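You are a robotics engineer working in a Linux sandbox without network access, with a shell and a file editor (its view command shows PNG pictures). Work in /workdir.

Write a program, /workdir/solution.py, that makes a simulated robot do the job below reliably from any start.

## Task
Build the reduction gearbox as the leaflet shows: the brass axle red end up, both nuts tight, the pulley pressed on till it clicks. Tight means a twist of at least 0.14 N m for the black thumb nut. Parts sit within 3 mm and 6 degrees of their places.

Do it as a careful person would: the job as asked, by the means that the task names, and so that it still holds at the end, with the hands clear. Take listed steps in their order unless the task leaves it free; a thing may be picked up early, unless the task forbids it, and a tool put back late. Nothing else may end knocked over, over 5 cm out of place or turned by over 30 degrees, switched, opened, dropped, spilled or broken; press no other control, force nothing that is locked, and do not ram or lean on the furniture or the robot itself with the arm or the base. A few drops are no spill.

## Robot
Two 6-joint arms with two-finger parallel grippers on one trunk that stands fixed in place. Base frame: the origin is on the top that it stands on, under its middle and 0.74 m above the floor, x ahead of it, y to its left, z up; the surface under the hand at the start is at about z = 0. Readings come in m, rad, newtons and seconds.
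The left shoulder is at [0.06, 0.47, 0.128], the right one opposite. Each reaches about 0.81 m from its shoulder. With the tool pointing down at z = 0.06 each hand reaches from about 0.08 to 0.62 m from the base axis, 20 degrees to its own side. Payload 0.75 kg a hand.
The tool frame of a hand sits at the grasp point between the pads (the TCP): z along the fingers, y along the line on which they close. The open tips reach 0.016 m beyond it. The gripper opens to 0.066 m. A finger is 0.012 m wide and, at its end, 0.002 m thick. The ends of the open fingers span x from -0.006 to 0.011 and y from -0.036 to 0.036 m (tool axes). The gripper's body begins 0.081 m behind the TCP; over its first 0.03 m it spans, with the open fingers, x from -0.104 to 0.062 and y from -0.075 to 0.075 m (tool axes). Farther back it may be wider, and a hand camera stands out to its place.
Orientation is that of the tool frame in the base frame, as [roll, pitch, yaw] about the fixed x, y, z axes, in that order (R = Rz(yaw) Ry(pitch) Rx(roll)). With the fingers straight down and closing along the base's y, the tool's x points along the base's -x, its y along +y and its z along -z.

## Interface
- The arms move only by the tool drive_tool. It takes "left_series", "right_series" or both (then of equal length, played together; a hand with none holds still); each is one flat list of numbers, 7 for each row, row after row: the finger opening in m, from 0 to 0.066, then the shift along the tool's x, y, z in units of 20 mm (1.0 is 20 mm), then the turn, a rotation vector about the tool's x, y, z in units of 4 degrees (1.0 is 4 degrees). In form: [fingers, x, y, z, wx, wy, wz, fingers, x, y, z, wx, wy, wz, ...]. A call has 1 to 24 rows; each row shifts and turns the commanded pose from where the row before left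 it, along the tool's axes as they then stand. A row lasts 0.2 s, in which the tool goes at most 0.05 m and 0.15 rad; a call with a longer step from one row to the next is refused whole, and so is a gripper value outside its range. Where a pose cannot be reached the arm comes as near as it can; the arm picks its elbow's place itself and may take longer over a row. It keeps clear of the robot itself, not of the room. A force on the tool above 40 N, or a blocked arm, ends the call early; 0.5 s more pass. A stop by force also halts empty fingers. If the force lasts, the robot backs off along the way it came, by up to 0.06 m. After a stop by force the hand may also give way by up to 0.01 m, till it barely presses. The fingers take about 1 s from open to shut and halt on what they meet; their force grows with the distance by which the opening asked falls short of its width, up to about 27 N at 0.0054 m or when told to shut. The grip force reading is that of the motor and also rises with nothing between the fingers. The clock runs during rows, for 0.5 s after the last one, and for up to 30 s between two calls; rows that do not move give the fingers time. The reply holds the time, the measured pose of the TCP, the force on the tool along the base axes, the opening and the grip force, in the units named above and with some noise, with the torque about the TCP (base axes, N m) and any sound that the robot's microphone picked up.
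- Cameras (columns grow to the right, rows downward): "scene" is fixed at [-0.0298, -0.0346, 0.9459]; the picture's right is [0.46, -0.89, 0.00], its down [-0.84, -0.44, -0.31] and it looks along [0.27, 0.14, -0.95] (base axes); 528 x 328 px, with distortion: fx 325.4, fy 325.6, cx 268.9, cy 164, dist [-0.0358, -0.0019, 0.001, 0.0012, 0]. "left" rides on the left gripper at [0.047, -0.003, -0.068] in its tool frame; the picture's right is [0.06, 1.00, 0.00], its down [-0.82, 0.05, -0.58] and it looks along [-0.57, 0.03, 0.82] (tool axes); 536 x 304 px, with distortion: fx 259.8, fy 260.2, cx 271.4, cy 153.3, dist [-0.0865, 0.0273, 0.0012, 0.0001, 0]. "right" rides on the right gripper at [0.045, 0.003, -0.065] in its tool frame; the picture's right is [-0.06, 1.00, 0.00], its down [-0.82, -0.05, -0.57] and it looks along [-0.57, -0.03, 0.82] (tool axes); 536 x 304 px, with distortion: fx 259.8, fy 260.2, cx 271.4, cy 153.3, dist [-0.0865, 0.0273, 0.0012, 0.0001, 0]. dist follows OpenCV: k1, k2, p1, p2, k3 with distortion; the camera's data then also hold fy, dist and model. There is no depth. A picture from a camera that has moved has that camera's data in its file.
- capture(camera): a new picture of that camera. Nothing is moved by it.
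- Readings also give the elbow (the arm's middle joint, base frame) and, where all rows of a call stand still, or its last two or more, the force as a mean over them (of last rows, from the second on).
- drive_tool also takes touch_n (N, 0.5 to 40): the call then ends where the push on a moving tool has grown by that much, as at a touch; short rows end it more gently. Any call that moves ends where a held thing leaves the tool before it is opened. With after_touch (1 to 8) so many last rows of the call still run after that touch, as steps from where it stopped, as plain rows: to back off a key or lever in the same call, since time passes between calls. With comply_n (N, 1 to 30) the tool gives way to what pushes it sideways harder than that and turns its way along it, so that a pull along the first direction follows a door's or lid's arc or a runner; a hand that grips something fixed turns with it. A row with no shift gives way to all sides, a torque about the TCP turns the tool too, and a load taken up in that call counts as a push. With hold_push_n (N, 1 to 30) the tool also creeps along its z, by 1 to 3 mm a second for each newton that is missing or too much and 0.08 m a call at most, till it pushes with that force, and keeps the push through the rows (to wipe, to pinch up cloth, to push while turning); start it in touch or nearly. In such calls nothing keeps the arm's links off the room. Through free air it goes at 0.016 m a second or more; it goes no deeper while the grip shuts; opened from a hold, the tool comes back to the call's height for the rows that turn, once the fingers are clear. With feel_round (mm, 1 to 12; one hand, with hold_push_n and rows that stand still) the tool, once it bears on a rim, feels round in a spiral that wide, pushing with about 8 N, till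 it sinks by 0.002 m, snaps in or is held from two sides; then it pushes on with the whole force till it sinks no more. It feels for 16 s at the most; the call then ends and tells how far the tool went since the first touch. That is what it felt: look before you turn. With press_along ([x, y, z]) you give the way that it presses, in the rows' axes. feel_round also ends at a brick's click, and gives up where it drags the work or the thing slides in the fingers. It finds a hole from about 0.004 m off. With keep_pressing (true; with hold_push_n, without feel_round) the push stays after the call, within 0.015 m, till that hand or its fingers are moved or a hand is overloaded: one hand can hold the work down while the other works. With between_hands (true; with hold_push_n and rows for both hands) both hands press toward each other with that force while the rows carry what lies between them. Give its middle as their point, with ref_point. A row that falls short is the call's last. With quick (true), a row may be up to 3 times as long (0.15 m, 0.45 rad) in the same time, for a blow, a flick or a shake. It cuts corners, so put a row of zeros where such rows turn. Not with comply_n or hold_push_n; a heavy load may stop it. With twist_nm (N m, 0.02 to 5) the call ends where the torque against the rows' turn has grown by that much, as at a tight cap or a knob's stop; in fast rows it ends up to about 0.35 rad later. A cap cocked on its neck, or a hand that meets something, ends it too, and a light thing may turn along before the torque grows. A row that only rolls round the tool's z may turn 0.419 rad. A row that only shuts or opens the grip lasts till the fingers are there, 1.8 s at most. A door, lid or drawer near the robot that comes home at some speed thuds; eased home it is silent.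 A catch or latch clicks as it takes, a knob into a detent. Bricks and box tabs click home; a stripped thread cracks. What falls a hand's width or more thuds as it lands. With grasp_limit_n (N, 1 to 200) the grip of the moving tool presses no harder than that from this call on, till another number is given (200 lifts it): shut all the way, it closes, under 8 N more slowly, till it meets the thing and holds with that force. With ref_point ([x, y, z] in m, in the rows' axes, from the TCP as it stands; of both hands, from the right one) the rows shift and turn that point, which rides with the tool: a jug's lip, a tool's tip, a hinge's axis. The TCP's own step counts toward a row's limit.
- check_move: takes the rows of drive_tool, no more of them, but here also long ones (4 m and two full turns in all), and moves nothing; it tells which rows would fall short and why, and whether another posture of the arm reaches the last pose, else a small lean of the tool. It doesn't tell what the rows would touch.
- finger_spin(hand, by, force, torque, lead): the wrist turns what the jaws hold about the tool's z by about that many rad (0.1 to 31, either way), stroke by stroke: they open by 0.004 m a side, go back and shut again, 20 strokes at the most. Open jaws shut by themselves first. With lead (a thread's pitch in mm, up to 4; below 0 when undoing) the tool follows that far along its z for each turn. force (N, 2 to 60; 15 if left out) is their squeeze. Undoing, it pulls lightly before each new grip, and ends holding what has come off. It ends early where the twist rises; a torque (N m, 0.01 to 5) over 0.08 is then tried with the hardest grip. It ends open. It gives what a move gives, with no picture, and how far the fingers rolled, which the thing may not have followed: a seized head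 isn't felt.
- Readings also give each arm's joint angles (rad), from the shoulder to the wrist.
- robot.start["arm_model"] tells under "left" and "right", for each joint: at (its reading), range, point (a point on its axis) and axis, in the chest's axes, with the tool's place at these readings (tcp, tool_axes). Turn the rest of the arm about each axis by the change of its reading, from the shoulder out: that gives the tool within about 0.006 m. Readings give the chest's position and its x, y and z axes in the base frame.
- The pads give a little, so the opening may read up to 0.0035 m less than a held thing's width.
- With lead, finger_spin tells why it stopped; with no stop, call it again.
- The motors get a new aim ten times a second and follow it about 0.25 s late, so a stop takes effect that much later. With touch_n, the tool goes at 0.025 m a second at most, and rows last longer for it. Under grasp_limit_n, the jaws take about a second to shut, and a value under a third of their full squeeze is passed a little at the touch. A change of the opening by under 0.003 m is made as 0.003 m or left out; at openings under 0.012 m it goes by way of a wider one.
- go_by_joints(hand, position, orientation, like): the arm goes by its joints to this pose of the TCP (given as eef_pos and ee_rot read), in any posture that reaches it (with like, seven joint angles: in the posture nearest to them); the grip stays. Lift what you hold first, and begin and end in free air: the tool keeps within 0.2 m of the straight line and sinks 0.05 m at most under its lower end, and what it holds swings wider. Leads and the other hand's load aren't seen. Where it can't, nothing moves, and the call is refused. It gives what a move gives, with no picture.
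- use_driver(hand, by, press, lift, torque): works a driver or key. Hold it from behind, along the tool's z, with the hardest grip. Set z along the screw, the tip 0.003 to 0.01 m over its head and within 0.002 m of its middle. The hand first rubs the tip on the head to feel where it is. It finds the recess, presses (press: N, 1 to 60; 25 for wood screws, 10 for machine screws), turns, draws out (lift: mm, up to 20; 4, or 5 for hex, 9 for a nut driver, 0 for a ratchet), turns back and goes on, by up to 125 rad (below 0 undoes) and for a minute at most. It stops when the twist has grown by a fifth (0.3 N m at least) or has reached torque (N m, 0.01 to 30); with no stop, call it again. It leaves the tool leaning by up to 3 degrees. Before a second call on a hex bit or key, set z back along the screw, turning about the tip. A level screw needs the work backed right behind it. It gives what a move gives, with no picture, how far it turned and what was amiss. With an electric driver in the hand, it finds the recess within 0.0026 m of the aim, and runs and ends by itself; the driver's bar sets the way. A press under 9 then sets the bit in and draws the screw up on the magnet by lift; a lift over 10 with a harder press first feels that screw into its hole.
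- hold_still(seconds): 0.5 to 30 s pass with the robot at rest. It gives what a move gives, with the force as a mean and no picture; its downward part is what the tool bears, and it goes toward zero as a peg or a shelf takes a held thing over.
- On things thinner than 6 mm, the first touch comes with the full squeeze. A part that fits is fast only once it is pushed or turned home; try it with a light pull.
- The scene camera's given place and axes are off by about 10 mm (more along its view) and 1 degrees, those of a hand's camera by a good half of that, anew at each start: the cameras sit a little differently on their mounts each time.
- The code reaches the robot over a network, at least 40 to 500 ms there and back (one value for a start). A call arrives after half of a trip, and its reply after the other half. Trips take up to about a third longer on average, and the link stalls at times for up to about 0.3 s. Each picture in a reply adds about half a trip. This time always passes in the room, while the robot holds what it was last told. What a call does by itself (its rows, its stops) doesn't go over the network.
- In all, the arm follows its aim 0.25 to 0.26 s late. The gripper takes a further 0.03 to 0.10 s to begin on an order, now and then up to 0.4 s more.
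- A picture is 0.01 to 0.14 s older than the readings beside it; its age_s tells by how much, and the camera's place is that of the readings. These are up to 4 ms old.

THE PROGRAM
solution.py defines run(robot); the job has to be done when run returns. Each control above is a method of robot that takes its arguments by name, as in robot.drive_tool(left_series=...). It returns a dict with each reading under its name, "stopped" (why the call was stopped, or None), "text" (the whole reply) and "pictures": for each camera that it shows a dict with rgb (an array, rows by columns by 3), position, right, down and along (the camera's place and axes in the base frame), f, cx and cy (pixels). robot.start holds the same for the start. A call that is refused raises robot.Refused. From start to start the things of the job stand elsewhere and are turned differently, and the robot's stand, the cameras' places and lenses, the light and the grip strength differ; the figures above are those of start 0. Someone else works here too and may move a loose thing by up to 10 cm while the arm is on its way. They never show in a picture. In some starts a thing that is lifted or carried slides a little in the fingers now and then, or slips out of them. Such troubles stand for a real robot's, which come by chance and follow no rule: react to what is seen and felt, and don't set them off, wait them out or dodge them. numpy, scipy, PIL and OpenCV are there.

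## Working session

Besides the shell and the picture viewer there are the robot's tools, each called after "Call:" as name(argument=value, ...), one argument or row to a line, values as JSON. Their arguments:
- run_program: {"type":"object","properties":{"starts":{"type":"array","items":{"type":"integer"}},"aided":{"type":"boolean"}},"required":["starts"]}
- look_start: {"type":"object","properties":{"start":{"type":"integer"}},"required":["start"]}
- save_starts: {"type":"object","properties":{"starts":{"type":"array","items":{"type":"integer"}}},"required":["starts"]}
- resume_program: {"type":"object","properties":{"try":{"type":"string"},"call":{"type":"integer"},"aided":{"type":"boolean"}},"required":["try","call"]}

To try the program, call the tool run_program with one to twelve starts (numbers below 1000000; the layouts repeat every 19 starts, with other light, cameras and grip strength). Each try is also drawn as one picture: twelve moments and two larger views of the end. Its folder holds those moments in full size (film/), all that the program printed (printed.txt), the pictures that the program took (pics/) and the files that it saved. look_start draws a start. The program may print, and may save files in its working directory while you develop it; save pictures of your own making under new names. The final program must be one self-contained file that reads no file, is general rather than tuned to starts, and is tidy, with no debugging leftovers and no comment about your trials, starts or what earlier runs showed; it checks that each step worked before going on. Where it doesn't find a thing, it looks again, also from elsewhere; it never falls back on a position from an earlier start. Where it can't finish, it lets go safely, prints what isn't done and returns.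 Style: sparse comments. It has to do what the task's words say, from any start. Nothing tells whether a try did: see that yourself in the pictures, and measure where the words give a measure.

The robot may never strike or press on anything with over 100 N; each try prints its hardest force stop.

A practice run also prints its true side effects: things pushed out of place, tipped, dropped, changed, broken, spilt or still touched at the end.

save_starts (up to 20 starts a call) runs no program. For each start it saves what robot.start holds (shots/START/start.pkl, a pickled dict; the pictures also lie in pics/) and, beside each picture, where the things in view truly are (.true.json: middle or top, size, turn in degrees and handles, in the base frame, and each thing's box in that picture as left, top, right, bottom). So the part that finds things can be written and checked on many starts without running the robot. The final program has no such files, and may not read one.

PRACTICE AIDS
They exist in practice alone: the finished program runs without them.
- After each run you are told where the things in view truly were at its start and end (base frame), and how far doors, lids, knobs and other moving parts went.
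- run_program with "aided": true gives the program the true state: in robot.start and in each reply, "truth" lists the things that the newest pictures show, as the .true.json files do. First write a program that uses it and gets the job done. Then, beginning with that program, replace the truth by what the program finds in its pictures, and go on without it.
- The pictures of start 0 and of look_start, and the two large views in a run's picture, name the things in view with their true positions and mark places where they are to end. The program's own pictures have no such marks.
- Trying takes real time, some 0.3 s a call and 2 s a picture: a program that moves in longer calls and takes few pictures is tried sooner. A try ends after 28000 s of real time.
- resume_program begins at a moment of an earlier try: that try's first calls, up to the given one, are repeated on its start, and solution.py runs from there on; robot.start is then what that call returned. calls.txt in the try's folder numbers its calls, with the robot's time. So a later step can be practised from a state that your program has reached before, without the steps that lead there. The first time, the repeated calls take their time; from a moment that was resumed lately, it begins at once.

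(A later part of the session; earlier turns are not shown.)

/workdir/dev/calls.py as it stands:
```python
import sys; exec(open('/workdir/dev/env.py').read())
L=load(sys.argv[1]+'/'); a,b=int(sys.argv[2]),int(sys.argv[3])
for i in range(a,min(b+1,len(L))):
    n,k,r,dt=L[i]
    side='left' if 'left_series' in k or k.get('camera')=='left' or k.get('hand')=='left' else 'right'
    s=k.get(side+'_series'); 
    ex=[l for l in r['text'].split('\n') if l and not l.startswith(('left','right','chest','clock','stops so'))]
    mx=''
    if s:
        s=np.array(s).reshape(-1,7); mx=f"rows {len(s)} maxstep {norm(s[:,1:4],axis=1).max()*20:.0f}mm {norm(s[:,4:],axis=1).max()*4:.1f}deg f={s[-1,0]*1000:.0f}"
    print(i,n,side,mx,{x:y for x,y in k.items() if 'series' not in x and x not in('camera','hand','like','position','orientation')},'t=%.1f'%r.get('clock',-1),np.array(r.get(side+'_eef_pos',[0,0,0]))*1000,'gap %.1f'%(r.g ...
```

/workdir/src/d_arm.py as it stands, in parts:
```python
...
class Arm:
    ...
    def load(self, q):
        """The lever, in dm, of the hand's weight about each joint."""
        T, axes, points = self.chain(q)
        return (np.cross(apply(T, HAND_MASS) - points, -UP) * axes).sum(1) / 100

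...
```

```bash
cd /workdir; grep -l "leant on" runs/*/printed.txt; ls shots | head -30; python - <<'E'
import pickle,glob,json,numpy as np
for s in range(19):
    try: st=pickle.load(open(f'/workdir/shots/{s}/start.pkl','rb'))
    except Exception as e: print(s,e); continue
    T={}
    for f in glob.glob(f'/workdir/shots/{s}/pics/*.true.json'):
        d=json.load(open(f)); d=d if isinstance(d,list) else d.get('things',d)
        for t in d: T[t['name']]=t
    sh=st['arm_model']['left']['point'][1]
    g=lambda k:[(n,np.round(np.array(t['centre'][:2])*1000).tolist()) for n,t in T.items() if k in n]
    print(s,round(sh[1]*1000),g('bridge'),g('leaflet')[:2],st['left_elbow'])
E
```

```text
runs/031_start10/printed.txt
0
1
10
11
12
13
14
15
16
17
18
2
3
4
5
6
7
8
9
0 470 [('bridge plate', [415.0, 0.0])] [('leaflet', [634.0, 30.0])] [0.1181, 0.4429, 0.4269]
1 470 [('bridge plate', [415.0, 50.0])] [('leaflet', [610.0, 70.0])] [0.0619, 0.4678, 0.4339]
2 470 [('bridge plate', [415.0, 0.0])] [] [0.1061, 0.433, 0.4279]
3 470 [('bridge plate', [415.0, 0.0])] [] [0.0629, 0.469, 0.4339]
4 470 [('bridge plate', [365.0, -50.0])] [('leaflet', [584.0, -20.0])] [0.1161, 0.403, 0.421]
5 470 [('bridge plate', [415.0, 0.0])] [('leaflet', [627.0, 19.0])] [0.0679, 0.468, 0.4339]
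6 470 [('bridge plate', [415.0, 50.0])] [] [0.0621, 0.4691, 0.4341]
7 470 [('bridge plate', [415.0, 0.0])] [('leaflet', [615.0, 25.0])] [0.089, 0.4592, 0.4319]
8 470 [('bridge plate', [415.0, 0.0])] [('leaflet', [585.0, -58.0])] [0.0151, 0.4869, 0.43]
9 470 [('bridge plate', [415.0, 50.0])] [] [0.099, 0.4631, 0.431]
10 470 [('bridge plate', [365.0, -50.0])] [('leaflet', [573.0, -4.0])] [0.0831, 0.4562, 0.4327]
11 470 [('bridge plate', [415.0, 0.0])] [] [0.0921, 0.4461, 0.431]
12 470 [('bridge plate', [415.0, 100.0])] [('leaflet', [581.0, 241.0])] [0.048, 0.4701, 0.4341]
13 470 [('bridge plate', [415.0, 0.0])] [] [0.0718, 0.461, 0.4339]
14 470 [('bridge plate', [365.0, -50.0])] [] [0.1001, 0.4609, 0.4312]
15 470 [('bridge plate', [415.0, 0.0])] [('leaflet', [623.0, 36.0])] [0.1281, 0.4501, 0.426]
16 470 [('bridge plate', [363.0, -50.0])] [('leaflet', [551.0, -32.0])] [0.1029, 0.4198, 0.427]
17 470 [('bridge plate', [415.0, 0.0])] [('leaflet', [621.0, 14.0])] [0.113, 0.4269, 0.4261]
18 470 [('bridge plate', [415.0, 0.0])] [('leaflet', [611.0, 71.0])] [0.1, 0.438, 0.4301]
```

```bash
cd /workdir; awk '/=== plan/{f=1} f' runs/031_start5/printed.txt | awk -F'[][]' '$2>=135 && $2<=300' | cut -c1-330 | grep -v "settled\|hover" | head -70
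```

```text
[135] push 8 [-0.2  1.5 -0.8] [-1.5 -5.4  9.1] 
[140] === plan Step(kind='steel axle', x=-25.0, seat=22, low=22, mouth=34) steel axle 0.12 left lean 8.00 [-0.7 -0.3  2.6 -0.1  0.8  0.2]
[145] sees steel axle 0.79 0.75 [-1.  -1.4 -0.1 -0.3 -0.2  0.1] in tool [ 10.2   0.8 125.8] true [230, 323] foot 4 tilt 0
[149] sees steel axle 0.85 0.75 [-0.1  0.2  0.1 -0.3 -0.2  0.2] in tool [12.  -0.4 81.1] true [230, 323] foot 4 tilt 0
[151] sees steel axle 0.82 0.78 [-0.3  0.   0.1 -0.1 -0.1  0.1] in tool [ 8.7 -0.8 49.9] true [230, 323] foot 4 tilt 0
[156] sees steel axle 0.84 0.75 [ 0.1 -0.3 -0.2 -0.3 -0.2  0.2] in tool [ 6.9 -0.1 44.4] true [230, 323] foot 4 tilt 0
[157] shut 4.60 33.00 [ 1.  -0.8  0.2]
[159] held 4.60 0.85 0.71 moved [-0.7 -0.   0.1] up [-6.4 -0. ] est [232.7 325.9  37.7] true [231, 323] foot 38 tilt 1
[159] === deliver 0.01 22 [-1.1  0.3  1.8 -0.1  1.   0.4]
[160] TROUBLE the part slipped out of the fingers ['stopped in row 7 (left hand): the held thing left the tool; the commanded pose is now the measured one']
[166] search steel axle [(np.float64(0.53), 'steel axle', array([228., 325.,   4.]), -1.58)] true [230, 285] foot 4 tilt 0
[169] search steel axle [] true [230, 285] foot 4 tilt 0
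[173] search steel axle [(np.float64(0.73), 'lying steel axle', array([165., 301.,   0.]), 0.23), (np.float64(0.45), 'lying steel axle', array([137., 294.,   0.]), 0.28)] true [230, 285] foot 4 tilt 0
[177] search steel axle [(np.float64(0.7), 'lying steel axle', array([164., 300.,   0.]), 0.23)] true [230, 285] foot 4 tilt 0
[182] === plan Step(kind='steel axle', x=-25.0, seat=22, low=22, mouth=34) lying steel axle 6.00 left lean 40.00 [-0.5  0.2  2.4 -0.6  1.2  2.8]
[186] sees lying steel axle 0.56 1.00 [ 0.  -1.5  0.   0.   0.   0. ] in tool [ -1.4  -0.1 170. ] true [163, 298] foot -1 tilt 90
[192] sees lying steel axle 0.58 1.00 [ 1.   0.5  0.   0.   0.  -1. ] in tool [12.3 -7.7 43.7] true [163, 298] foot -1 tilt 90
[193] TROUBLE the left hand was stopped: stopped in row 3 (left hand): the force on the tool passed its limit at 50 N (the readings are from after the stop); the commanded pose is now the measured one ['stopped in row 3 (left hand): the force on the tool passed its limit at 50 N (the readings are from after the stop); the comman
[201] === plan Step(kind='steel axle', x=-25.0, seat=22, low=22, mouth=34) lying steel axle 6.09 left lean 35.00 [-1.6 -0.1  2.6  0.7  1.  -2.4]
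[207] sees lying steel axle 0.25 1.00 [0. 0. 0. 0. 0. 0.] in tool [ -4.2   1.4 159.8] true [163, 298] foot -1 tilt 90
[207] TROUBLE the steel axle is not where it was 
[215] search steel axle [(np.float64(0.74), 'lying steel axle', array([165., 301.,   0.]), 0.22), (np.float64(0.48), 'lying steel axle', array([125., 519.,   0.]), 1.61), (np.float64(0.46), 'lying steel axle', array([127., 545.,   0.]), 1.48)] true [163, 298] foot -1 tilt 90
[218] search steel axle [(np.float64(0.77), 'lying steel axle', array([165., 301.,   0.]), 0.23), (np.float64(0.69), 'lying steel axle', array([165., 301.,   0.]), 0.22)] true [163, 298] foot -1 tilt 90
[222] search steel axle [(np.float64(0.75), 'lying steel axle', array([165., 300.,   0.]), 0.21), (np.float64(0.68), 'lying steel axle', array([165., 301.,   0.]), 0.22)] true [163, 298] foot -1 tilt 90
[228] === plan Step(kind='steel axle', x=-25.0, seat=22, low=22, mouth=34) lying steel axle 6.09 left lean 35.00 [-1.6 -0.1  2.6  0.6  1.  -2.4]
[234] sees lying steel axle 0.33 1.00 [ 0.   0.5  0.   0.   0.  -1. ] in tool [ -2.    0.7 160. ] true [163, 298] foot -1 tilt 90
[237] sees lying steel axle 0.22 1.00 [-1.  -0.5  0.   0.   0.   2. ] in tool [ 7.4  0.7 36.8] true [163, 298] foot -1 tilt 90
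[237] TROUBLE the steel axle is not where it was 
[245] search steel axle [(np.float64(0.74), 'lying steel axle', array([164., 301.,   0.]), 0.22), (np.float64(0.48), 'lying steel axle', array([126., 510.,   0.]), 1.5), (np.float64(0.45), 'lying steel axle', array([127., 544.,   0.]), 1.48)] true [163, 298] foot -1 tilt 90
[248] search steel axle [(np.float64(0.76), 'lying steel axle', array([165., 301.,   0.]), 0.21), (np.float64(0.69), 'lying steel axle', array([165., 301.,   0.]), 0.22)] true [163, 298] foot -1 tilt 90
[252] search steel axle [(np.float64(0.74), 'lying steel axle', array([166., 301.,   0.]), 0.21), (np.float64(0.67), 'lying steel axle', array([164., 300.,   0.]), 0.22)] true [163, 298] foot -1 tilt 90
[256] === plan Step(kind='steel axle', x=-25.0, seat=22, low=22, mouth=34) lying steel axle 7.80 left lean -35.00 [-1.7 -0.1  2.7  0.7  0.9  0.8]
[261] sees lying steel axle 0.69 0.94 [-2.   1.5  0.   0.   0.   0. ] in tool [  8.6   0.5 163.5] true [163, 298] foot -1 tilt 90
[264] sees lying steel axle 0.82 1.00 [ 2.  -0.5  0.   0.   0.   0. ] in tool [-7.6 -1.2 36.8] true [163, 298] foot -1 tilt 90
[266] sees lying steel axle 0.83 1.00 [0. 0. 0. 0. 0. 0.] in tool [-1.2 -0.7 28.6] true [163, 298] foot -1 tilt 90
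[271] sees lying steel axle 0.82 1.00 [0. 0. 0. 0. 0. 0.] in tool [ 2.7 -1.8 24.5] true [163, 298] foot -1 tilt 90
[272] shut 4.20 32.80 [0.1 0.2 0. ]
[274] held 4.20 0.82 0.73 moved [ 0.6 -0.   0.6] up [-48.4  -0. ] est [193.3 302.   40.9] true [164, 295] foot 38 tilt 90
[278] bed 0.85 0.95 [-0.6 -0.2  0.7  0.1 -0.1 -0. ] at [200.7  72.6   0.7] true [200, 70] foot 0 tilt 0
[278] === deliver 1.17 22 [-1.5  0.8  1.2  0.6  1.9 -2.3]
[281] held 4.20 0.82 0.73 moved [ 0.1 -0.  -0.2] up [-48.9   0.3] est [225.6  74.1 100.5] true [224, 71] foot 99 tilt 3
[281] bed 0.71 0.07 [-1.6  0.1 -0.2 -0.   0.1  0.1] at [202.3  72.7  -0.2] true [200, 70] foot 0 tilt 0
[283] held 4.20 0.83 0.73 moved [ 0.3 -0.  -0.3] up [-49.    0.3] est [225.8  74.5  49.3] true [225, 72] foot 48 tilt 4
[283] bed 0.67 0.26 [-0.9  0.9 -0.6 -0.1  0.3  0.4] at [201.6  71.9  -0.6] true [200, 70] foot 0 tilt 0
[285] held 4.20 0.85 0.73 moved [-0.3 -0.   0.1] up [-49.3   0.3] est [227.2  75.4  38.6] true [225, 72] foot 37 tilt 5
[285] bed 0.58 0.36 [ 0.1 -0.4  0.2 -0.1  0.2 -0.3] at [201.5  72.3  -0.3] true [200, 70] foot 0 tilt 0
[290]   bear 4 0 to 33 [ 0.9  0.5 30.2] [ 0.8 -0.3  0.9] 
[291]   bear 4 0 to 27.75 [ 0.4  0.7 30.1] [-0.8  0.6  5.6] 
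[292]   bear 5 1 to 27.75 [-0.4 -1.2 25.4] [-0.3  5.3  4. ] 
[293]   bear 4 0 to 22.87 [-0.6 -1.1 25.2] [0.3 6.5 7.5] 
[294] TROUBLE the part slipped out of the fingers ['stopped in row 18 (left hand): the held thing left the tool; the commanded pose is now the measured one']
```

```bash
cd /workdir; awk '/=== plan/{f=1} f' runs/031_start5/printed.txt | awk -F'[][]' '$2>=182 && $2<=194' | cut -c1-500; python dev/calls.py 031_start5 183 196 | cut -c1-420; grep found runs/031_start5/printed.txt; python - <<'E'
import cv2,numpy as np
ims=[cv2.imread(f'/workdir/runs/031_start5/v{n:04d}.jpg') for n in (186,192,207,237)]
cv2.imwrite('/tmp/a.png',cv2.resize(np.vstack([np.hstack(ims[:2]),np.hstack(ims[2:])]),None,fx=.75,fy=.75,interpolation=cv2.INTER_AREA))
E
```

```text
[182] === plan Step(kind='steel axle', x=-25.0, seat=22, low=22, mouth=34) lying steel axle 6.00 left lean 40.00 [-0.5  0.2  2.4 -0.6  1.2  2.8]
[186] sees lying steel axle 0.56 1.00 [ 0.  -1.5  0.   0.   0.   0. ] in tool [ -1.4  -0.1 170. ] true [163, 298] foot -1 tilt 90
[191] settled 3 [ 4.2 -4.   6.2] [ 0.4  3.4 25.5]
[192] sees lying steel axle 0.58 1.00 [ 1.   0.5  0.   0.   0.  -1. ] in tool [12.3 -7.7 43.7] true [163, 298] foot -1 tilt 90
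[193] TROUBLE the left hand was stopped: stopped in row 3 (left hand): the force on the tool passed its limit at 50 N (the readings are from after the stop); the commanded pose is now the measured one ['stopped in row 3 (left hand): the force on the tool passed its limit at 50 N (the readings are from after the stop); the commanded pose is now the measured one']
183 drive_tool left rows 3 maxstep 18mm 0.9deg f=66 {} t=410.6 [220.9 331.5 129. ] gap 65.9 gf 0.0 [-1.2, 1.2, -0.8] None []
184 drive_tool left rows 17 maxstep 6mm 7.2deg f=66 {} t=414.8 [271.  317.8 140. ] gap 65.9 gf 0.0 [-0.7, 0.2, 0.5] None []
185 drive_tool left rows 3 maxstep 6mm 0.7deg f=66 {} t=416.2 [271.6 317.6 137.4] gap 65.9 gf 0.0 [0.6, -0.5, -0.8] None []
186 capture left  {} t=-1.0 [0 0 0] gap 0.0 gf None None None 
187 drive_tool left rows 1 maxstep 0mm 0.0deg f=18 {} t=418.6 [271.6 317.7 137.4] gap 18.3 gf 0.1 [0.5, -0.4, 0.6] None []
188 drive_tool left rows 17 maxstep 12mm 0.9deg f=18 {} t=422.9 [187.8 289.5  49.1] gap 18.1 gf 0.0 [-0.1, 2.5, 21.4] None []
189 drive_tool left rows 3 maxstep 7mm 1.2deg f=18 {} t=424.3 [187.  288.8  48.7] gap 17.8 gf 0.1 [0.4, 2.5, 26.3] None []
190 drive_tool left rows 3 maxstep 4mm 0.7deg f=18 {} t=425.7 [187.  288.7  48.7] gap 17.8 gf 0.1 [-1.1, 2.7, 28.6] None []
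191 drive_tool left rows 3 maxstep 4mm 0.7deg f=18 {} t=427.1 [187.  288.6  48.7] gap 17.8 gf 0.1 [0.4, 3.4, 25.5] None []
192 capture left  {} t=-1.0 [0 0 0] gap 0.0 gf None None None 
193 drive_tool left rows 5 maxstep 9mm 1.0deg f=18 {} t=429.0 [187.5 288.5  48.9] gap 17.6 gf 0.0 [0.4, 3.8, 5.7] stopped in row 3 (left hand): the force on the tool passed its limit at 50 N (the readings are from after the stop); the commanded pose is now the measured one ['stopped in row 3 (left hand): the force on the tool passed its limit at 50 N (the readings are from after the stop); the commanded pose is now t
194 drive_tool left rows 1 maxstep 0mm 0.0deg f=26 {} t=430.2 [187.7 288.1  48.9] gap 25.6 gf 0.1 [1.4, 0.5, 0.9] None []
195 drive_tool left rows 13 maxstep 14mm 1.0deg f=26 {} t=433.7 [184.2 290.  142.5] gap 25.6 gf 0.0 [-0.8, 1.0, -1.0] None []
196 go_by_joints left  {} t=434.6 [184.9 290.5 141.8] gap 25.6 gf 0.0 [1.1, 0.1, 0.6] None []
[74]   found bed [200.4  72.7] 13
[74]   found bridge plate [414.3   0.4] 8
[74]   found rack [231.7 286.9] 6
[74]   found green gear [443.9 345.1] 4
[74]   found yellow gear [137.  172.9] 4
[74]   found pulley [ 189.5 -177.4] 3
[74]   found white gear [ 328.1 -173.7] 3
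[74]   found thumb nut [352.7 -15.1] 9
[74]   found thumb nut [ 431.9 -166.2] 5
[74]   found short collar [463.9  32.9] 4
[74]   found long collar [205.3   8.7] 12
[74]   found motor [253.3 -89.9] 8
[74]   found steel axle [232.  324.9] 0
[74]   found steel axle [231.7 286.9] 0
[74]   found brass axle [231.3 248.9] 0
```

View /tmp/a.png

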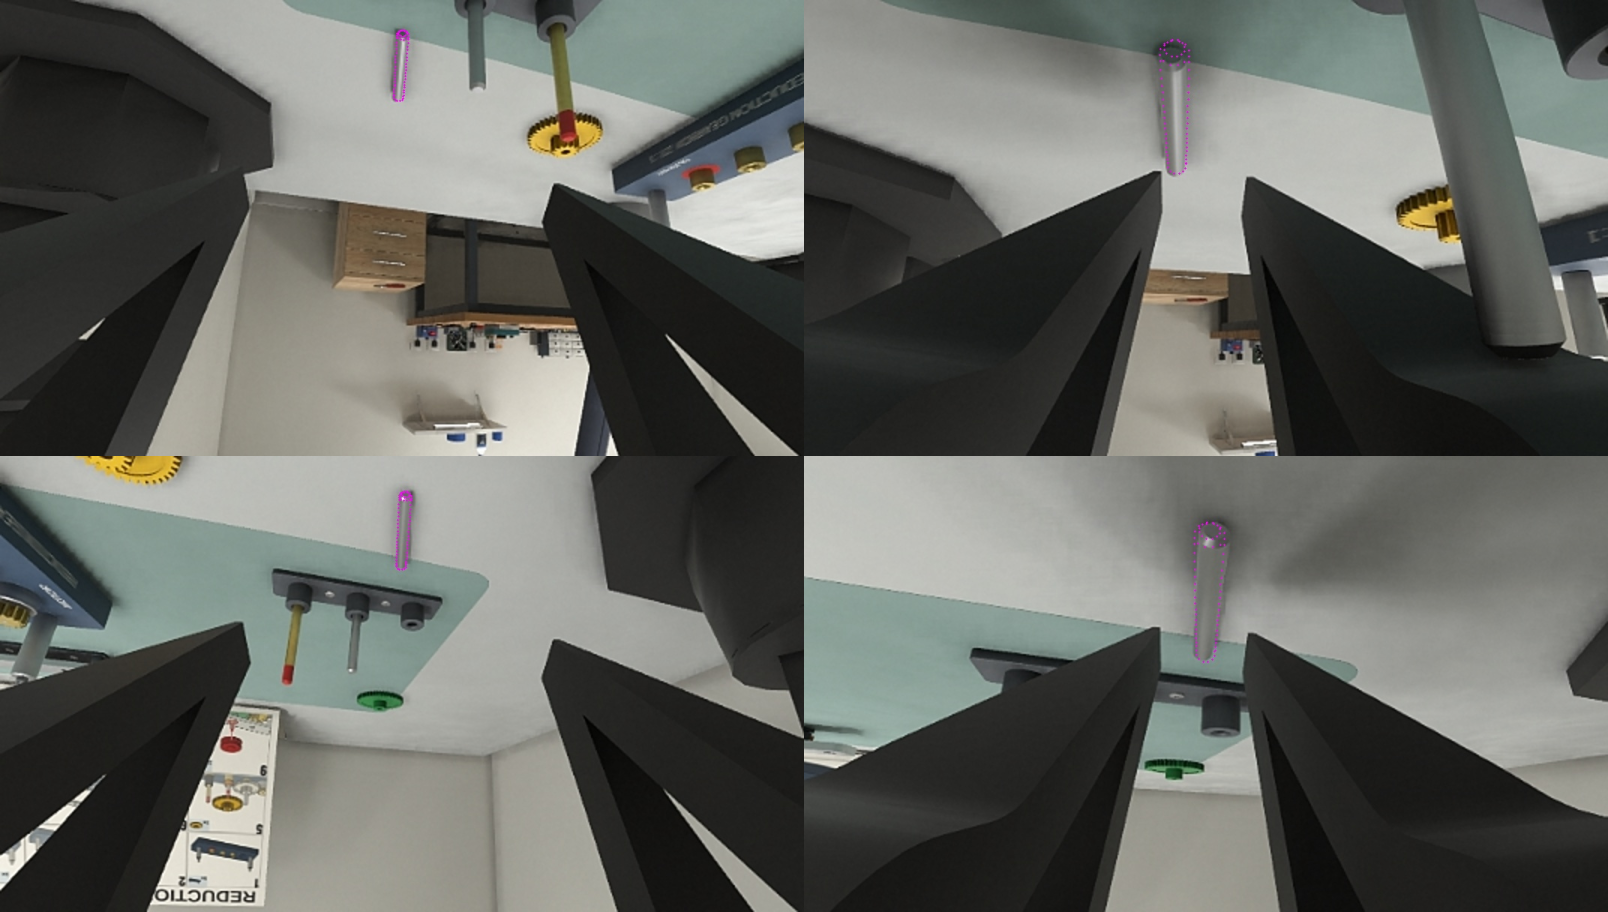

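```bash
cd /workdir; cat src/b_shapes.py; sed -n 60,318p src/c_vision.py
```

```text
# ---------------------------------------------------------------- shapes

def circle(x, r, z):
    n = max(12, int(2.2 * r))
    a = (np.arange(n) + 0.5) * 2 * pi / n
    return np.c_[x + r * np.cos(a), r * np.sin(a), np.full(n, z), -np.sin(a), np.cos(a), np.zeros(n)]


def segment(a, b, step=4.):
    a, b = np.array(a, float), np.array(b, float)
    n = max(2, int(norm(b - a) / step))
    t = (np.arange(n)[:, None] + 0.5) / n
    return np.c_[a + t * (b - a), np.tile((b - a) / norm(b - a), (n, 1))]


def tooth_edges(count, z):
    pitch, edges = 2 * pi / count, []
    for side in (-1, 1):
        tip, root = (rot(0, 0, side * half * pitch) @ [0.6 * (count + out), 0, z]
                     for half, out in ((0.12, 2), (0.34, -2)))
        edges.append(np.r_[(tip + root) / 2, (tip - root) / norm(tip - root)])
    edges.append([0.6 * (count + 2) - 0.15, 0, z, 0, 1, 0])
    pairs = np.reshape(edges, (-1, 3))
    return np.vstack([(pairs @ rot(0, 0, -k * pitch)).reshape(-1, 6) for k in range(count)])


class Shape:
    """Upright solids along the x axis, with the origin in the middle of the foot.

    rounds and cores: (x, radius, bottom, top), with and without clean edges; blocks: (half length,
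    half width, bottom, top); rings: (x, radius, height); teeth: (count, bottom, top); paint:
    (colour, x, radius or half sizes, height).
    """

    def __init__(self, rounds=(), cores=(), blocks=(), rings=(), teeth=None, paint=()):
        self.rounds, self.blocks, self.rings, self.teeth, self.paint = rounds, blocks, rings, teeth, paint
        self.cores = [*cores] + ([(0, 0.6 * teeth[0] - 0.5, *teeth[1:])] if teeth else [])
        self.solids = [*rounds, *self.cores]
        self.height = max(solid[3] for solid in [*self.solids, *blocks])
        self.round = not blocks
        self.radius = max([solid[1] for solid in self.solids] + [block[0] for block in blocks])
        edges = [circle(*ring) for ring in rings] + [circle(x, r, z) for x, r, *ends in rounds for z in ends]
        for length, width, *ends in blocks:
            for side, z in itertools.product((-1, 1), ends):
                edges += [segment((5 - length, side * width, z), (length - 5, side * width, z), 6),
                          segment((side * length, 5 - width, z), (side * length, width - 5, z))]
        self.fixed = np.vstack(edges + [np.zeros((0, 6))])
        self.lumps = [np.vstack([circle(x, r, z)[:, :3] for z in ends]) for x, r, *ends in self.solids]
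        self.lumps += [grid(np.linspace(-length, length, 17), [-width, width], ends) for length, width, *ends in blocks]
        self.points, self.rest = np.vstack([*self.lumps, np.zeros(3)]), np.eye(4)
        if teeth:
            self.fine = tooth_edges(teeth[0], teeth[2])
            self.blurred = np.vstack([circle(0, 0.6 * teeth[0] + 0.3, z) for z in teeth[1:]])

    def carrying(self, part, x, z):
        """This shape with another one standing on it."""
        def moved(rows, across):
            return [(row[0] + across, row[1], *(height + z for height in row[2:])) for row in rows]

        cores = moved(part.cores, x)
        if part.teeth:
            cores.append((x, 0.6 * part.teeth[0] + 1.5, z + part.teeth[1], z + part.teeth[2]))
        return Shape([*self.rounds, *moved(part.rounds, x)], self.cores + cores, [*self.blocks, *moved(part.blocks, 0)],
                     [*self.rings, *moved(part.rings, x)], paint=self.paint[:1])

    def edges(self, eye, fine=True):
        """Rows of point and direction, for the edges that can be seen from eye."""
        edges = [self.fixed]
        if self.teeth:
            edges.append(self.fine if fine and norm(eye) < TEETH_RANGE else self.blurred)
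        for x, r, bottom, top in self.rounds:
            bearing = atan2(eye[1], eye[0] - x)
            half = acos(min(1, r / max(hypot(eye[0] - x, eye[1]), 1e-6)))
            if half > 0.5 and top - bottom > 4:
                for a in (bearing - half, bearing + half):
                    foot = x + r * cos(a), r * sin(a)
                    edges.append(segment((*foot, bottom + 1), (*foot, top - 1), 2.5))
        edges = np.vstack(edges)
        return edges[~self.hides(edges[:, :3], eye)]

    def hides(self, points, eye, slack=0.3):
        way = eye - points
        way[abs(way) < 1e-9] = 1e-9
        hidden = np.zeros(len(points), bool)
        for x, r, bottom, top in self.solids:
            out = points[:, :2] - [x, 0]
            a, b = (way[:, :2] ** 2).sum(1), (out * way[:, :2]).sum(1)
            root = np.sqrt(np.maximum(b * b - a * ((out ** 2).sum(1) - (r - slack) ** 2), 0))
            levels = (np.array([[bottom + slack], [top - slack]]) - points[:, 2]) / way[:, 2]
            hidden |= (np.maximum((-b - root) / a, levels.min(0)).clip(0)
                       < np.minimum((root - b) / a, levels.max(0)).clip(None, 1))
        for length, width, bottom, top in self.blocks:
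            low = (np.array([-length, -width, bottom]) + slack - points) / way
            high = (np.array([length, width, top]) - slack - points) / way
            hidden |= np.minimum(low, high).max(1).clip(0) < np.maximum(low, high).min(1).clip(None, 1)
        return hidden

    def distance(self, points):
        x, y, z = points.T
        sides = [(np.hypot(x - at, y) - r, bottom, top) for at, r, bottom, top in self.solids]
        sides += [(np.maximum(abs(x) - length, abs(y) - width), bottom, top)
                  for length, width, bottom, top in self.blocks]
        return np.min([np.maximum(side, np.maximum(bottom - z, z - top)) for side, bottom, top in sides], 0)


class Tipped:
    """A round part that lies on its side with its top toward +x, or upside down; rest is its upright frame."""

    def __init__(self, upright, paint, upside_down=False):
        self.upright, self.paint, self.round = upright, paint, upside_down
        if upside_down:
            self.rest = frame(rot(pi, 0, 0), (0, 0, upright.height))
            self.radius, self.height, self.teeth = upright.radius, upright.height, upright.teeth
        else:
            self.rest = frame(rot(0, pi / 2, 0), (-upright.height / 2, 0, upright.radius))
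            self.radius, self.height, self.teeth = max(upright.radius, upright.height / 2), 2 * upright.radius, None
        self.lumps = [apply(self.rest, lump) for lump in upright.lumps]
        self.points = apply(self.rest, upright.points)

    def edges(self, eye):
        edges = self.upright.edges(apply(inv(self.rest), eye), self.round)
        return np.c_[apply(self.rest, edges[:, :3]), edges[:, 3:] @ self.rest[:3, :3].T]

    def hides(self, points, eye, slack=0.3):
        return self.upright.hides(apply(inv(self.rest), points), apply(inv(self.rest), eye), slack)

    def distance(self, points):
        return self.upright.distance(apply(inv(self.rest), points))


TEETH_RANGE = 190.
POCKET, FIRST, MIDDLE, OUTPUT, POSTS = -55., -25., 7.4, 42.2, (-84., 84.)
BUSHES = FIRST, MIDDLE, OUTPUT
SLOTS = {-38.: 'steel axle', 0.: 'steel axle', 38.: 'brass axle'}
SHAPES = {
    'bed': Shape(blocks=[(97.85, 31.95, 0.5, 21.9)],
                 rounds=[(x, 7.42, 22, 33.7) for x in BUSHES] + [(x, 6.35, 22, 66.5) for x in POSTS]
                 + [(x, 2.73, 66.5, 79.7) for x in POSTS],
                 rings=[(POCKET, 12.2, 22), (OUTPUT, 12, 22)] + [(x, 3.95, 34) for x in BUSHES],
                 paint=[('blue', 0, (98, 32), 19), ('red', OUTPUT, 12, 22)]),
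    'bridge plate': Shape(blocks=[(95.9, 11.9, 0, 6)],
                          rings=[(x, 3.4, 6) for x in BUSHES + POSTS] + [(OUTPUT, 9, 6)],
                          paint=[('pale', 0, (96, 12), 6), ('red', OUTPUT, 9, 6)]),
    'rack': Shape(blocks=[(56, 13, 0, 3.8)], rounds=[(x, 7.9, 3.8, 17.5) for x in SLOTS],
                  rings=[(x, 3, 4.8) for x in (-19, 19)],
                  paint=[('dark', 0, (56, 13), 4), ('red', 38, 3.5, 65)]),
    'motor': Shape(rounds=[(0, 11.65, 1, 27.8)], teeth=(14, 28, 36.2), paint=[('brass', 0, 9, 35)]),
    'steel axle': Shape(rounds=[(0, 2.87, 1, 52.85)], rings=[(0, 1.96, 54.1)]),
    'brass axle': Shape(rounds=[(0, 2.87, 1, 64.85)], rings=[(0, 1.96, 66.1)]),
    'long collar': Shape(rounds=[(0, 6.42, 0.3, 17.7)], rings=[(0, 3.15, 17.45)], paint=[('black', 0, 7.5, 9)]),
    'short collar': Shape(rounds=[(0, 6.38, 0.4, 8.65)], rings=[(0, 3.15, 8.4)], paint=[('orange', 0, 7, 5)]),
    'white gear': Shape(teeth=(36, 0, 6), cores=[(0, 8.5, 6, 16)], rings=[(0, 3.17, 16)],
                        paint=[('pale', 0, 21, 6), ('dark', 0, 5, 14)]),
    'yellow gear': Shape(teeth=(40, 0, 6), cores=[(0, 8.5, 6, 16)], rings=[(0, 3.17, 16)],
                         paint=[('yellow', 0, 24, 5)]),
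    'green gear': Shape(teeth=(44, 0, 6), rounds=[(0, 8, 6, 14)], rings=[(0, 3.17, 14)],
                        paint=[('green', 0, 26.5, 5)]),
    'thumb nut': Shape(rounds=[(0, 10.85, 3, 11.9)], rings=[(0, 3, 11.9)], paint=[('black', 0, 11.5, 6)]),
    'pulley': Shape(rounds=[(0, 17, 0.7, 14)], paint=[('red', 0, 17.5, 8)]),
}
SHAPES.update({'lying ' + kind: Tipped(SHAPES[kind], paint) for kind, paint in {
    'motor': [('odd', -4, (14, 11), 14), ('brass', 14, 6, 14)],
    'steel axle': [('odd', 0, (27, 3.5), 3)],
    'brass axle': [('odd', 0, (33, 3.5), 3), ('red', 28, 4, 3)],
    'long collar': [('black', 0, (9, 6.5), 7)],
    'short collar': [('orange', 0, (5, 6.5), 7)],
    'thumb nut': [('black', 0, (6, 11), 11)],
    'pulley': [('red', 0, (8, 17), 17)]}.items()})


class Thing:
    """Something on the table. Its form is its kind, with a word in front where it does not stand upright."""

    def __init__(self, kind, pose):
        self.kind = self.form = kind
        self.pose = self.home = pose
        self.shape, self.lost = SHAPES[kind], False

    def shaped(self, form):
        return self.shape if form == self.form else SHAPES[form]

    def become(self, form, pose):
        self.shape, self.form, self.pose, self.lost = self.shaped(form), form, pose, False

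    @property
    def lying(self):
        return self.form != self.kind

    def covers(self, pose):
        """Whether the middle of pose lies within this thing's outline, on the same level."""
        return self.shape.distance(apply(inv(self.pose) @ pose, [[0, 0, 3.5]]))[0] < 3
    def __init__(self, picture, arm):
        self.arm, self.gap = arm, arm.gap
        self.q = arm.solve(camera_pose(picture) @ inv(arm.told_mount))
        self.focal = np.array([picture['f'], picture['fy']])
        self.centre = np.array([picture['cx'], picture['cy']])
        self.lens = picture['dist']
        self.rgb = picture['rgb']
        self.size = np.array(self.rgb.shape[1::-1])
        self.prepare()

    def prepare(self):
        """Takes up the arm's present calibration."""
        self.tool = self.arm.pose(self.q)
        self.camera = self.tool @ self.arm.mount
        self.eye = self.camera[:3, 3]
        self.free = np.ones(self.rgb.shape[:2], np.uint8)
        for side in (-1, 1):
            corners = apply(inv(self.arm.mount), finger_corners(self.gap, side))
            outline = np.vstack([segment(a, b, 2)[:, :3] for a, b in itertools.combinations(corners, 2)] + [corners])
            hull = cv2.convexHull(self.project(outline[outline[:, 2] > 3]).round().astype(np.int32))
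            cv2.fillConvexPoly(self.free, hull, 0)
        self.free = cv2.erode(self.free, np.ones((5, 5), np.uint8), borderValue=0)

    @cached_property
    def image(self):
        return cv2.GaussianBlur(self.rgb.astype(np.float32) / 255, (0, 0), 0.6)

    @cached_property
    def slopes(self):
        root = np.sqrt(self.image + 0.05)
        u, v = (cv2.Sobel(root, cv2.CV_32F, *order, scale=0.25) for order in ((1, 0), (0, 1)))
        return np.dstack([(u * u).sum(2), (u * v).sum(2), (v * v).sum(2)])

    @cached_property
    def colours(self):
        """For each colour's name, a map that is about 1 higher on that colour than around it."""
        hue, strength, value = cv2.split(cv2.cvtColor(self.image, cv2.COLOR_RGB2HSV))
        hue = (hue + 60) % 360 - 60

        def tint(low, high, least):
            return (np.minimum(hue - low, high - hue) / 4).clip(0, 1) * ((strength - least) / 0.12).clip(0, 1)

        blue = np.log((self.image[..., 2] + 0.05) / (self.image[..., 1] + 0.05))
        blue = (blue - np.percentile(blue[self.free > 0], 30) - 0.04) / 0.06
        dark, pale = -np.log(value + 0.03), np.log(self.image.min(2).clip(0.35))
        odd = abs(np.log((self.image + 0.05) / (cv2.medianBlur(self.rgb, 25) / np.float32(255) + 0.05))).max(2)
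        odd = cv2.morphologyEx(odd, cv2.MORPH_CLOSE, cv2.getStructuringElement(cv2.MORPH_ELLIPSE, (7, 7)))
        return {'odd': (odd / 0.2).clip(0, 1), 'red': tint(-15, 16, 0.3), 'orange': tint(13, 40, 0.3),
                'yellow': tint(34, 60, 0.4), 'green': tint(110, 152, 0.24), 'blue': blue.clip(0, 1) * (value > 0.2),
                'brass': np.maximum(tint(30, 80, 0.1), (value - 0.93) / 0.06),
                'black': 1.3 * dark, 'dark': 2.5 * dark, 'pale': 3 * pale}

    def project(self, points):
        """Pixels of points in the camera's frame."""
        depth = np.maximum(points[..., 2], 1e-3)
        x, y = points[..., 0] / depth, points[..., 1] / depth
        k1, k2, p1, p2, k3 = self.lens
        r2 = np.minimum(x * x + y * y, 2.5)
        gain = 1 + r2 * (k1 + r2 * (k2 + r2 * k3))
        pixels = np.stack([x * gain + 2 * p1 * x * y + p2 * (r2 + 2 * x * x),
                           y * gain + 2 * p2 * x * y + p1 * (r2 + 2 * y * y)], -1)
        return (pixels * self.focal + self.centre).clip(-3000, 3000)

    @staticmethod
    def sample(image, pixels):
        return cv2.remap(image, pixels.astype(np.float32), None, cv2.INTER_LINEAR)

    def shows(self, points, others=()):
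        """Which of these points of the room are in plain view."""
        pixels = self.project(apply(inv(self.camera), points))
        shown = ((pixels > 2) & (pixels < self.size - 3)).all(1)
        for side in (-1, 1):
            eye, ends = (apply(inv(self.tool), p) * [1, side, 1] - [0, self.gap / 2, 0] for p in (self.eye, points))
            slopes = (ends - eye) @ FINGER_FACES[:, :3].T + 1e-12
            meets = (0.7 - FINGER_FACES @ [*eye, 1]) / slopes
            shown &= np.where(slopes < 0, meets, 0).max(1) > np.where(slopes > 0, meets, 1).min(1)
        for thing in others:
            local = inv(thing.pose)
            shown &= ~thing.shape.hides(apply(local, points), apply(local, self.eye), -0.4)
        return shown

    def outline(self, shape, pose, others):
        """A shape's edges in plain view, and their share of those that face the camera."""
        edges = shape.edges(apply(inv(pose), self.eye))
        if others is None:
            return edges, 1.
        shown = self.shows(apply(pose, edges[:, :3]), others)
        return edges[shown], shown.mean()

    def place_edges(self, edges, relative):
        pixels = self.project(apply(relative, edges[:, :3]))
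        along = self.project(apply(relative, edges[:, :3] + 0.1 * edges[:, 3:])) - pixels
        along /= norm(along, axis=1, keepdims=True) + 1e-9
        return pixels, along, along[:, ::-1] * [-1, 1]

    def search(self, shape, pose, reach, step, others=(), turns=(0,), plenty=0.06, axes=None):
        """The pose within reach, along its own or other axes, where the shape's edges match the picture's best."""
        offsets = step * grid(*(range(-n, n + 1) for n in np.round(np.divide(reach, step)).astype(int)))
        blur = 0.35 * step * self.focal[0] / max(norm(pose[:3, 3] - self.eye), 60)
        image = cv2.GaussianBlur(self.slopes, (0, 0), blur) * hypot(1, blur)
        shifts = offsets @ (pose if axes is None else axes)[:3, :3].T
        best = -1, pose
        for turned in (pose @ flat(0, 0, turn) for turn in turns):
            edges = self.outline(shape, turned, others)[0]
            if len(edges) < 6:
                continue
            relative = inv(self.camera) @ turned
            u, v = self.place_edges(edges, relative)[2].T
            points = apply(relative, edges[:, :3]) + (shifts @ self.camera[:3, :3])[:, None]
            slopes = self.sample(image, self.project(points))
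            across = (slopes * np.c_[u * u, 2 * u * v, v * v]).sum(2).clip(0)
            along = (slopes[..., 0] + slopes[..., 2] - across).clip(0)
            contrast = (np.sqrt(across) - np.sqrt(along)).clip(0)
            scores = (contrast / (contrast + plenty)).mean(1)
            if scores.max() > best[0]:
                best = scores.max(), shift(*shifts[scores.argmax()]) @ turned
        return best[1]

    def nearest_edges(self, edges, relative, reach):
        """For each edge point: the picture's edge near it, the normal, its weight and its bright side."""
        pixels, along, normals = self.place_edges(edges, relative)
        steps = np.arange(-reach - 1, reach + 1.1, 0.5)
        line = pixels[:, None] + steps[:, None] * normals[:, None]
        profile = sum(self.sample(self.image, line + k * along[:, None]) for k in (-0.8, 0, 0.8)) / 3
        change, steps = profile[:, 2:] - profile[:, :-2], steps[1:-1]
        slope = norm(change, axis=2)
        peaks = (slope[:, 1:-1] >= slope[:, 2:]) & (slope[:, 1:-1] > slope[:, :-2])
        merit = peaks * np.sqrt(slope[:, 1:-1]) * np.exp(-0.5 * (steps[1:-1] / reach) ** 2)
        i, j = np.arange(len(edges)), merit.argmax(1) + 1
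        a, b, c = slope[i, j - 1], slope[i, j], slope[i, j + 1]
        offset = (steps[j] + 0.25 * (a - c) / np.minimum(a - 2 * b + c, -1e-9)).clip(-reach, reach)
        weights = ((b / np.sqrt(profile[i, j].mean(1) + 0.05) - 0.016) / 0.06).clip(0, 1) * peaks.any(1)
        return pixels + offset[:, None] * normals, normals, weights, np.sign(change[i, j].sum(1))

    def fit(self, shape, pose, spread, others=(), start=None, reaches=(3, 2, 1.5)):
        """Moves a shape that is expected at pose till its edges lie on the picture's.

        Bright areas may bleed over their edges, and the shape may seem a little wider or slimmer.
        """
        prior = np.diag(np.r_[np.zeros(6), 0.2 ** -2, (0.1 / shape.radius) ** -2])
        prior[:6, :6] = np.linalg.inv(spread)
        expected, relative = (inv(self.camera) @ M for M in (pose, pose if start is None else start))
        slack = np.zeros(2)
        for reach in reaches:
            edges, seen = self.outline(shape, self.camera @ relative, others)
            if len(edges) < 6:
                return Fit(pose, spread, 0., 0., expected, np.zeros((6, 6)), np.zeros(6))
            found, normals, weights, bright = self.nearest_edges(edges, relative, reach)
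            for _ in range(3):
                points = apply(relative, edges[:, :3])
                gain = normals * self.focal / points[:, 2:]
                gain = np.c_[gain, -(gain * points[:, :2]).sum(1) / points[:, 2]] @ relative[:3, :3]
                J = np.c_[gain, np.cross(edges[:, :3], gain), bright, (gain * edges[:, :3])[:, :2].sum(1)]
                miss = ((self.project(points) - found) * normals).sum(1) + J[:, 6:] @ slack
                trust = weights / (1 + (miss / (0.3 * reach)) ** 2) / 0.4 ** 2 * min(1, 60 / len(edges))
                H, g = J.T @ (J * trust[:, None]), J.T @ (trust * miss)
                step = -np.linalg.solve(H + prior, g + prior @ np.r_[untwist(inv(expected) @ relative), slack])
                relative, slack = relative @ twist(step[:6]), slack + step[6:]
        support = np.mean(np.sqrt(weights) * np.exp(-0.5 * (miss / 0.7) ** 2))
        information = H[:6, :6] - H[:6, 6:] @ np.linalg.solve((H + prior)[6:, 6:], H[6:, :6])
        pull = -np.linalg.solve(information + 0.01 * prior[:6, :6], (g + H @ step)[:6])
        return Fit(self.camera @ relative, np.linalg.inv(information + prior[:6, :6]), support, seen,
                   relative, information, pull)

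    def uncovered(self, things, floor):
        """Mask of the pixels that show neither the fingers nor what stands of these things above floor."""
        mask = np.ones_like(self.free)
        for thing in things:
            for lump in thing.shape.lumps:
                lump = apply(thing.pose, lump)
                points = apply(inv(self.camera), lump)
                points = points[points[:, 2] > 10]
                if len(points) and lump[:, 2].max() > floor + 2:
                    cv2.fillConvexPoly(mask, cv2.convexHull(self.project(points).round().astype(np.int32)), 0)
        return self.free & cv2.erode(mask, np.ones((5, 5), np.uint8))

    def contrast(self, colour, size, ground, step, yaws, mask):
        """For each yaw, a map over ground of how much a patch of that size stands out in that colour."""
        points = apply(inv(self.camera), ground)
        pixels = self.project(points)
        free = self.sample(mask, pixels) * (points[..., 2] > 20) * ((points ** 2).sum(2) < SIGHT ** 2)
        layer = np.dstack([self.sample(self.colours[colour], pixels) * free, free]).astype(np.float32)
        for yaw in yaws:
            inside, around = (cv2.filter2D(layer, -1, kernel, borderType=cv2.BORDER_CONSTANT)
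                              for kernel in paint_kernels(size, yaw, step))
            contrast = inside[..., 0] / (inside[..., 1] + 0.01) - around[..., 0] / (around[..., 1] + 0.01)
            yield np.where((inside[..., 1] > 0.6) & (around[..., 1] > 0.4) & (contrast > 0.1), contrast.clip(0, 1), -9)

    def proposals(self, shape, floor, centre, reach, most, others):
        """Poses on a level floor, near centre, where the picture has the shape's colours."""
        step = 2.5 if shape.radius < 40 else 4.
        axis = np.arange(-reach - shape.radius - 8, reach + shape.radius + 8, step, np.float32)
        ground = grid(axis + centre[0], axis + centre[1], [floor]).reshape(len(axis), len(axis), 3)
        yaws = [0.] if shape.round else np.radians(np.arange(0, 360, 7.5))
        scores = np.zeros((len(yaws), len(axis), len(axis)), np.float32)
        mask = self.uncovered(others, floor)
        for colour, x, size, z in reversed(shape.paint):
            maps = list(self.contrast(colour, size, ground + z * UP, step, yaws[:24 if np.ndim(size) else 1], mask))
            if x:
                maps = [cv2.dilate(maps[0], np.ones((3, 3), np.uint8))]
            for score, yaw, contrast in zip(scores, yaws, itertools.cycle(maps)):
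                score += np.roll(contrast, (-round(x * cos(yaw) / step), -round(x * sin(yaw) / step)), (0, 1))
            if scores.max() < 0:
                return []
        best, found = scores.max(0) / len(shape.paint), []
        while len(found) < most and best.max() > 0.25:
            i, j = np.unravel_index(best.argmax(), best.shape)
            found.append((best[i, j], flat(*ground[i, j, :2], yaws[scores[:, i, j].argmax()], floor)))
            best[np.hypot.outer(axis - axis[i], axis - axis[j]) < shape.radius + 6] = 0
        return found

    def match(self, shape, pose, reach, spread, others=()):
        """Searches near pose, within reach along its axes, and then fits."""
        if isinstance(shape, Tipped) and shape.height < 7:
            return self.gleam(shape, pose, reach, spread, others)
        small = shape.radius < 40
        turns = [0] if shape.round else np.linspace(-1, 1, 9 if small else 3) * min(5, max(reach)) / shape.radius
        if shape.teeth and norm(pose[:3, 3] - self.eye) < TEETH_RANGE:
            turns = np.arange(5) / 5 * 2 * pi / shape.teeth[0]
        step = max(0.5, max(reach) / 7, np.prod(np.add(reach, 0.25)) ** (1 / 3) / 6)
        start = self.search(shape, pose, reach, step, others, turns)
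        if small:
            pose = frame(start[:3, :3], pose[:3, 3])
        return self.fit(shape, pose, spread, others, start)

    def gleam(self, shape, pose, reach, spread, others):
        """Finds a lying axle by its bright middle, as its dark flanks fade into its shadow."""
        bright = np.log(self.image.max(2) + 0.05)
        along = np.arange(-shape.radius - 4.5, shape.radius + 5, 1.5)
        beyond = abs(along) > shape.radius
        offsets = grid(np.arange(-6, 6.1), np.arange(-reach[1], reach[1] + 0.1, 0.5), [0])
        best = 0., 0., pose
        for turned in (pose @ flat(0, 0, turn) for turn in np.radians(np.arange(-10, 10.1))):
            line = apply(turned, grid(along, [0], [3.2]))
            across = np.cross(turned[:3, 0], line - self.eye)
            across /= norm(across, axis=1, keepdims=True)
            shown = self.shows(line, others) & self.shows(line + 3 * across, others) & self.shows(line - 3 * across, others)
            points = line + (offsets @ turned[:3, :3].T)[:, None]
            left, middle, right = (self.sample(bright, self.project(apply(inv(self.camera), points + side * across)))
                                   for side in (-2.8, 0, 2.8))
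            rise = (middle - np.maximum(left, right)).clip(0) * shown
            rise = rise / (rise + 0.08)
            scores = (rise[:, ~beyond].sum(1) - rise[:, beyond].sum(1)) / (shown[~beyond].sum() + 2)
            scores -= 0.002 * abs(offsets[:, 0])
            if scores.max() > best[0]:
                best = scores.max(), shown[~beyond].mean(), turned @ shift(*offsets[scores.argmax()])
        return Fit(best[2], spread, *best[:2], None, None, None)

    def hunt(self, shape, pose, reach, others=()):
        """A rough search for a long thing that has been pushed and turned."""
        return self.search(shape, pose, (reach, reach, 0), 3., others, np.radians(np.arange(-15, 16, 2.5)))

    def fit_mount(self):
        """Finds where the camera truly sits, from the fingers in the picture."""
        fingers, start = Fingers(self.gap), self.tool
        for reach, step in (((20, 16, 24), 2), ((3, 3, 5), 0.5)):
            start = self.search(fingers, start, reach, step, None, plenty=0.5)
        fit = self.fit(fingers, self.tool, spread_of(8, 8, 10, 0.5, 0.5, 0.5), None, start)
        return inv(fit.relative), fit
```

```bash
cd /workdir; cat runs/028_*/printed.txt runs/031_*/printed.txt | grep settled | python -c "
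import sys,re,numpy as np
F=[];M=[]
for l in sys.stdin:
    v=re.findall(r'\[([^\]]*)\]',l)
    m=np.array(v[1].split(),float);f=np.array(v[2].split(),float);F.append(np.linalg.norm(f));M.append(np.linalg.norm(m))
    if F[-1]>9 or M[-1]>4: print(l.strip())
print(len(F),np.percentile(F,[50,90,99]),np.percentile(M,[50,90,99]))
"
```

```text
[658] settled 3 [1.  2.2 4.9] [1.1 1.7 0.3]
[811] settled 3 [18.8 -2.9  5.1] [12.6  4.5  7.7]
[878] settled 3 [ 0.7 -2.5  4.7] [-1.2  0.8 -1.4]
[191] settled 3 [ 4.2 -4.   6.2] [ 0.4  3.4 25.5]
713 [1.20415946 2.23472432 3.84524748] [1.12249722 2.28121691 3.60780261]
```

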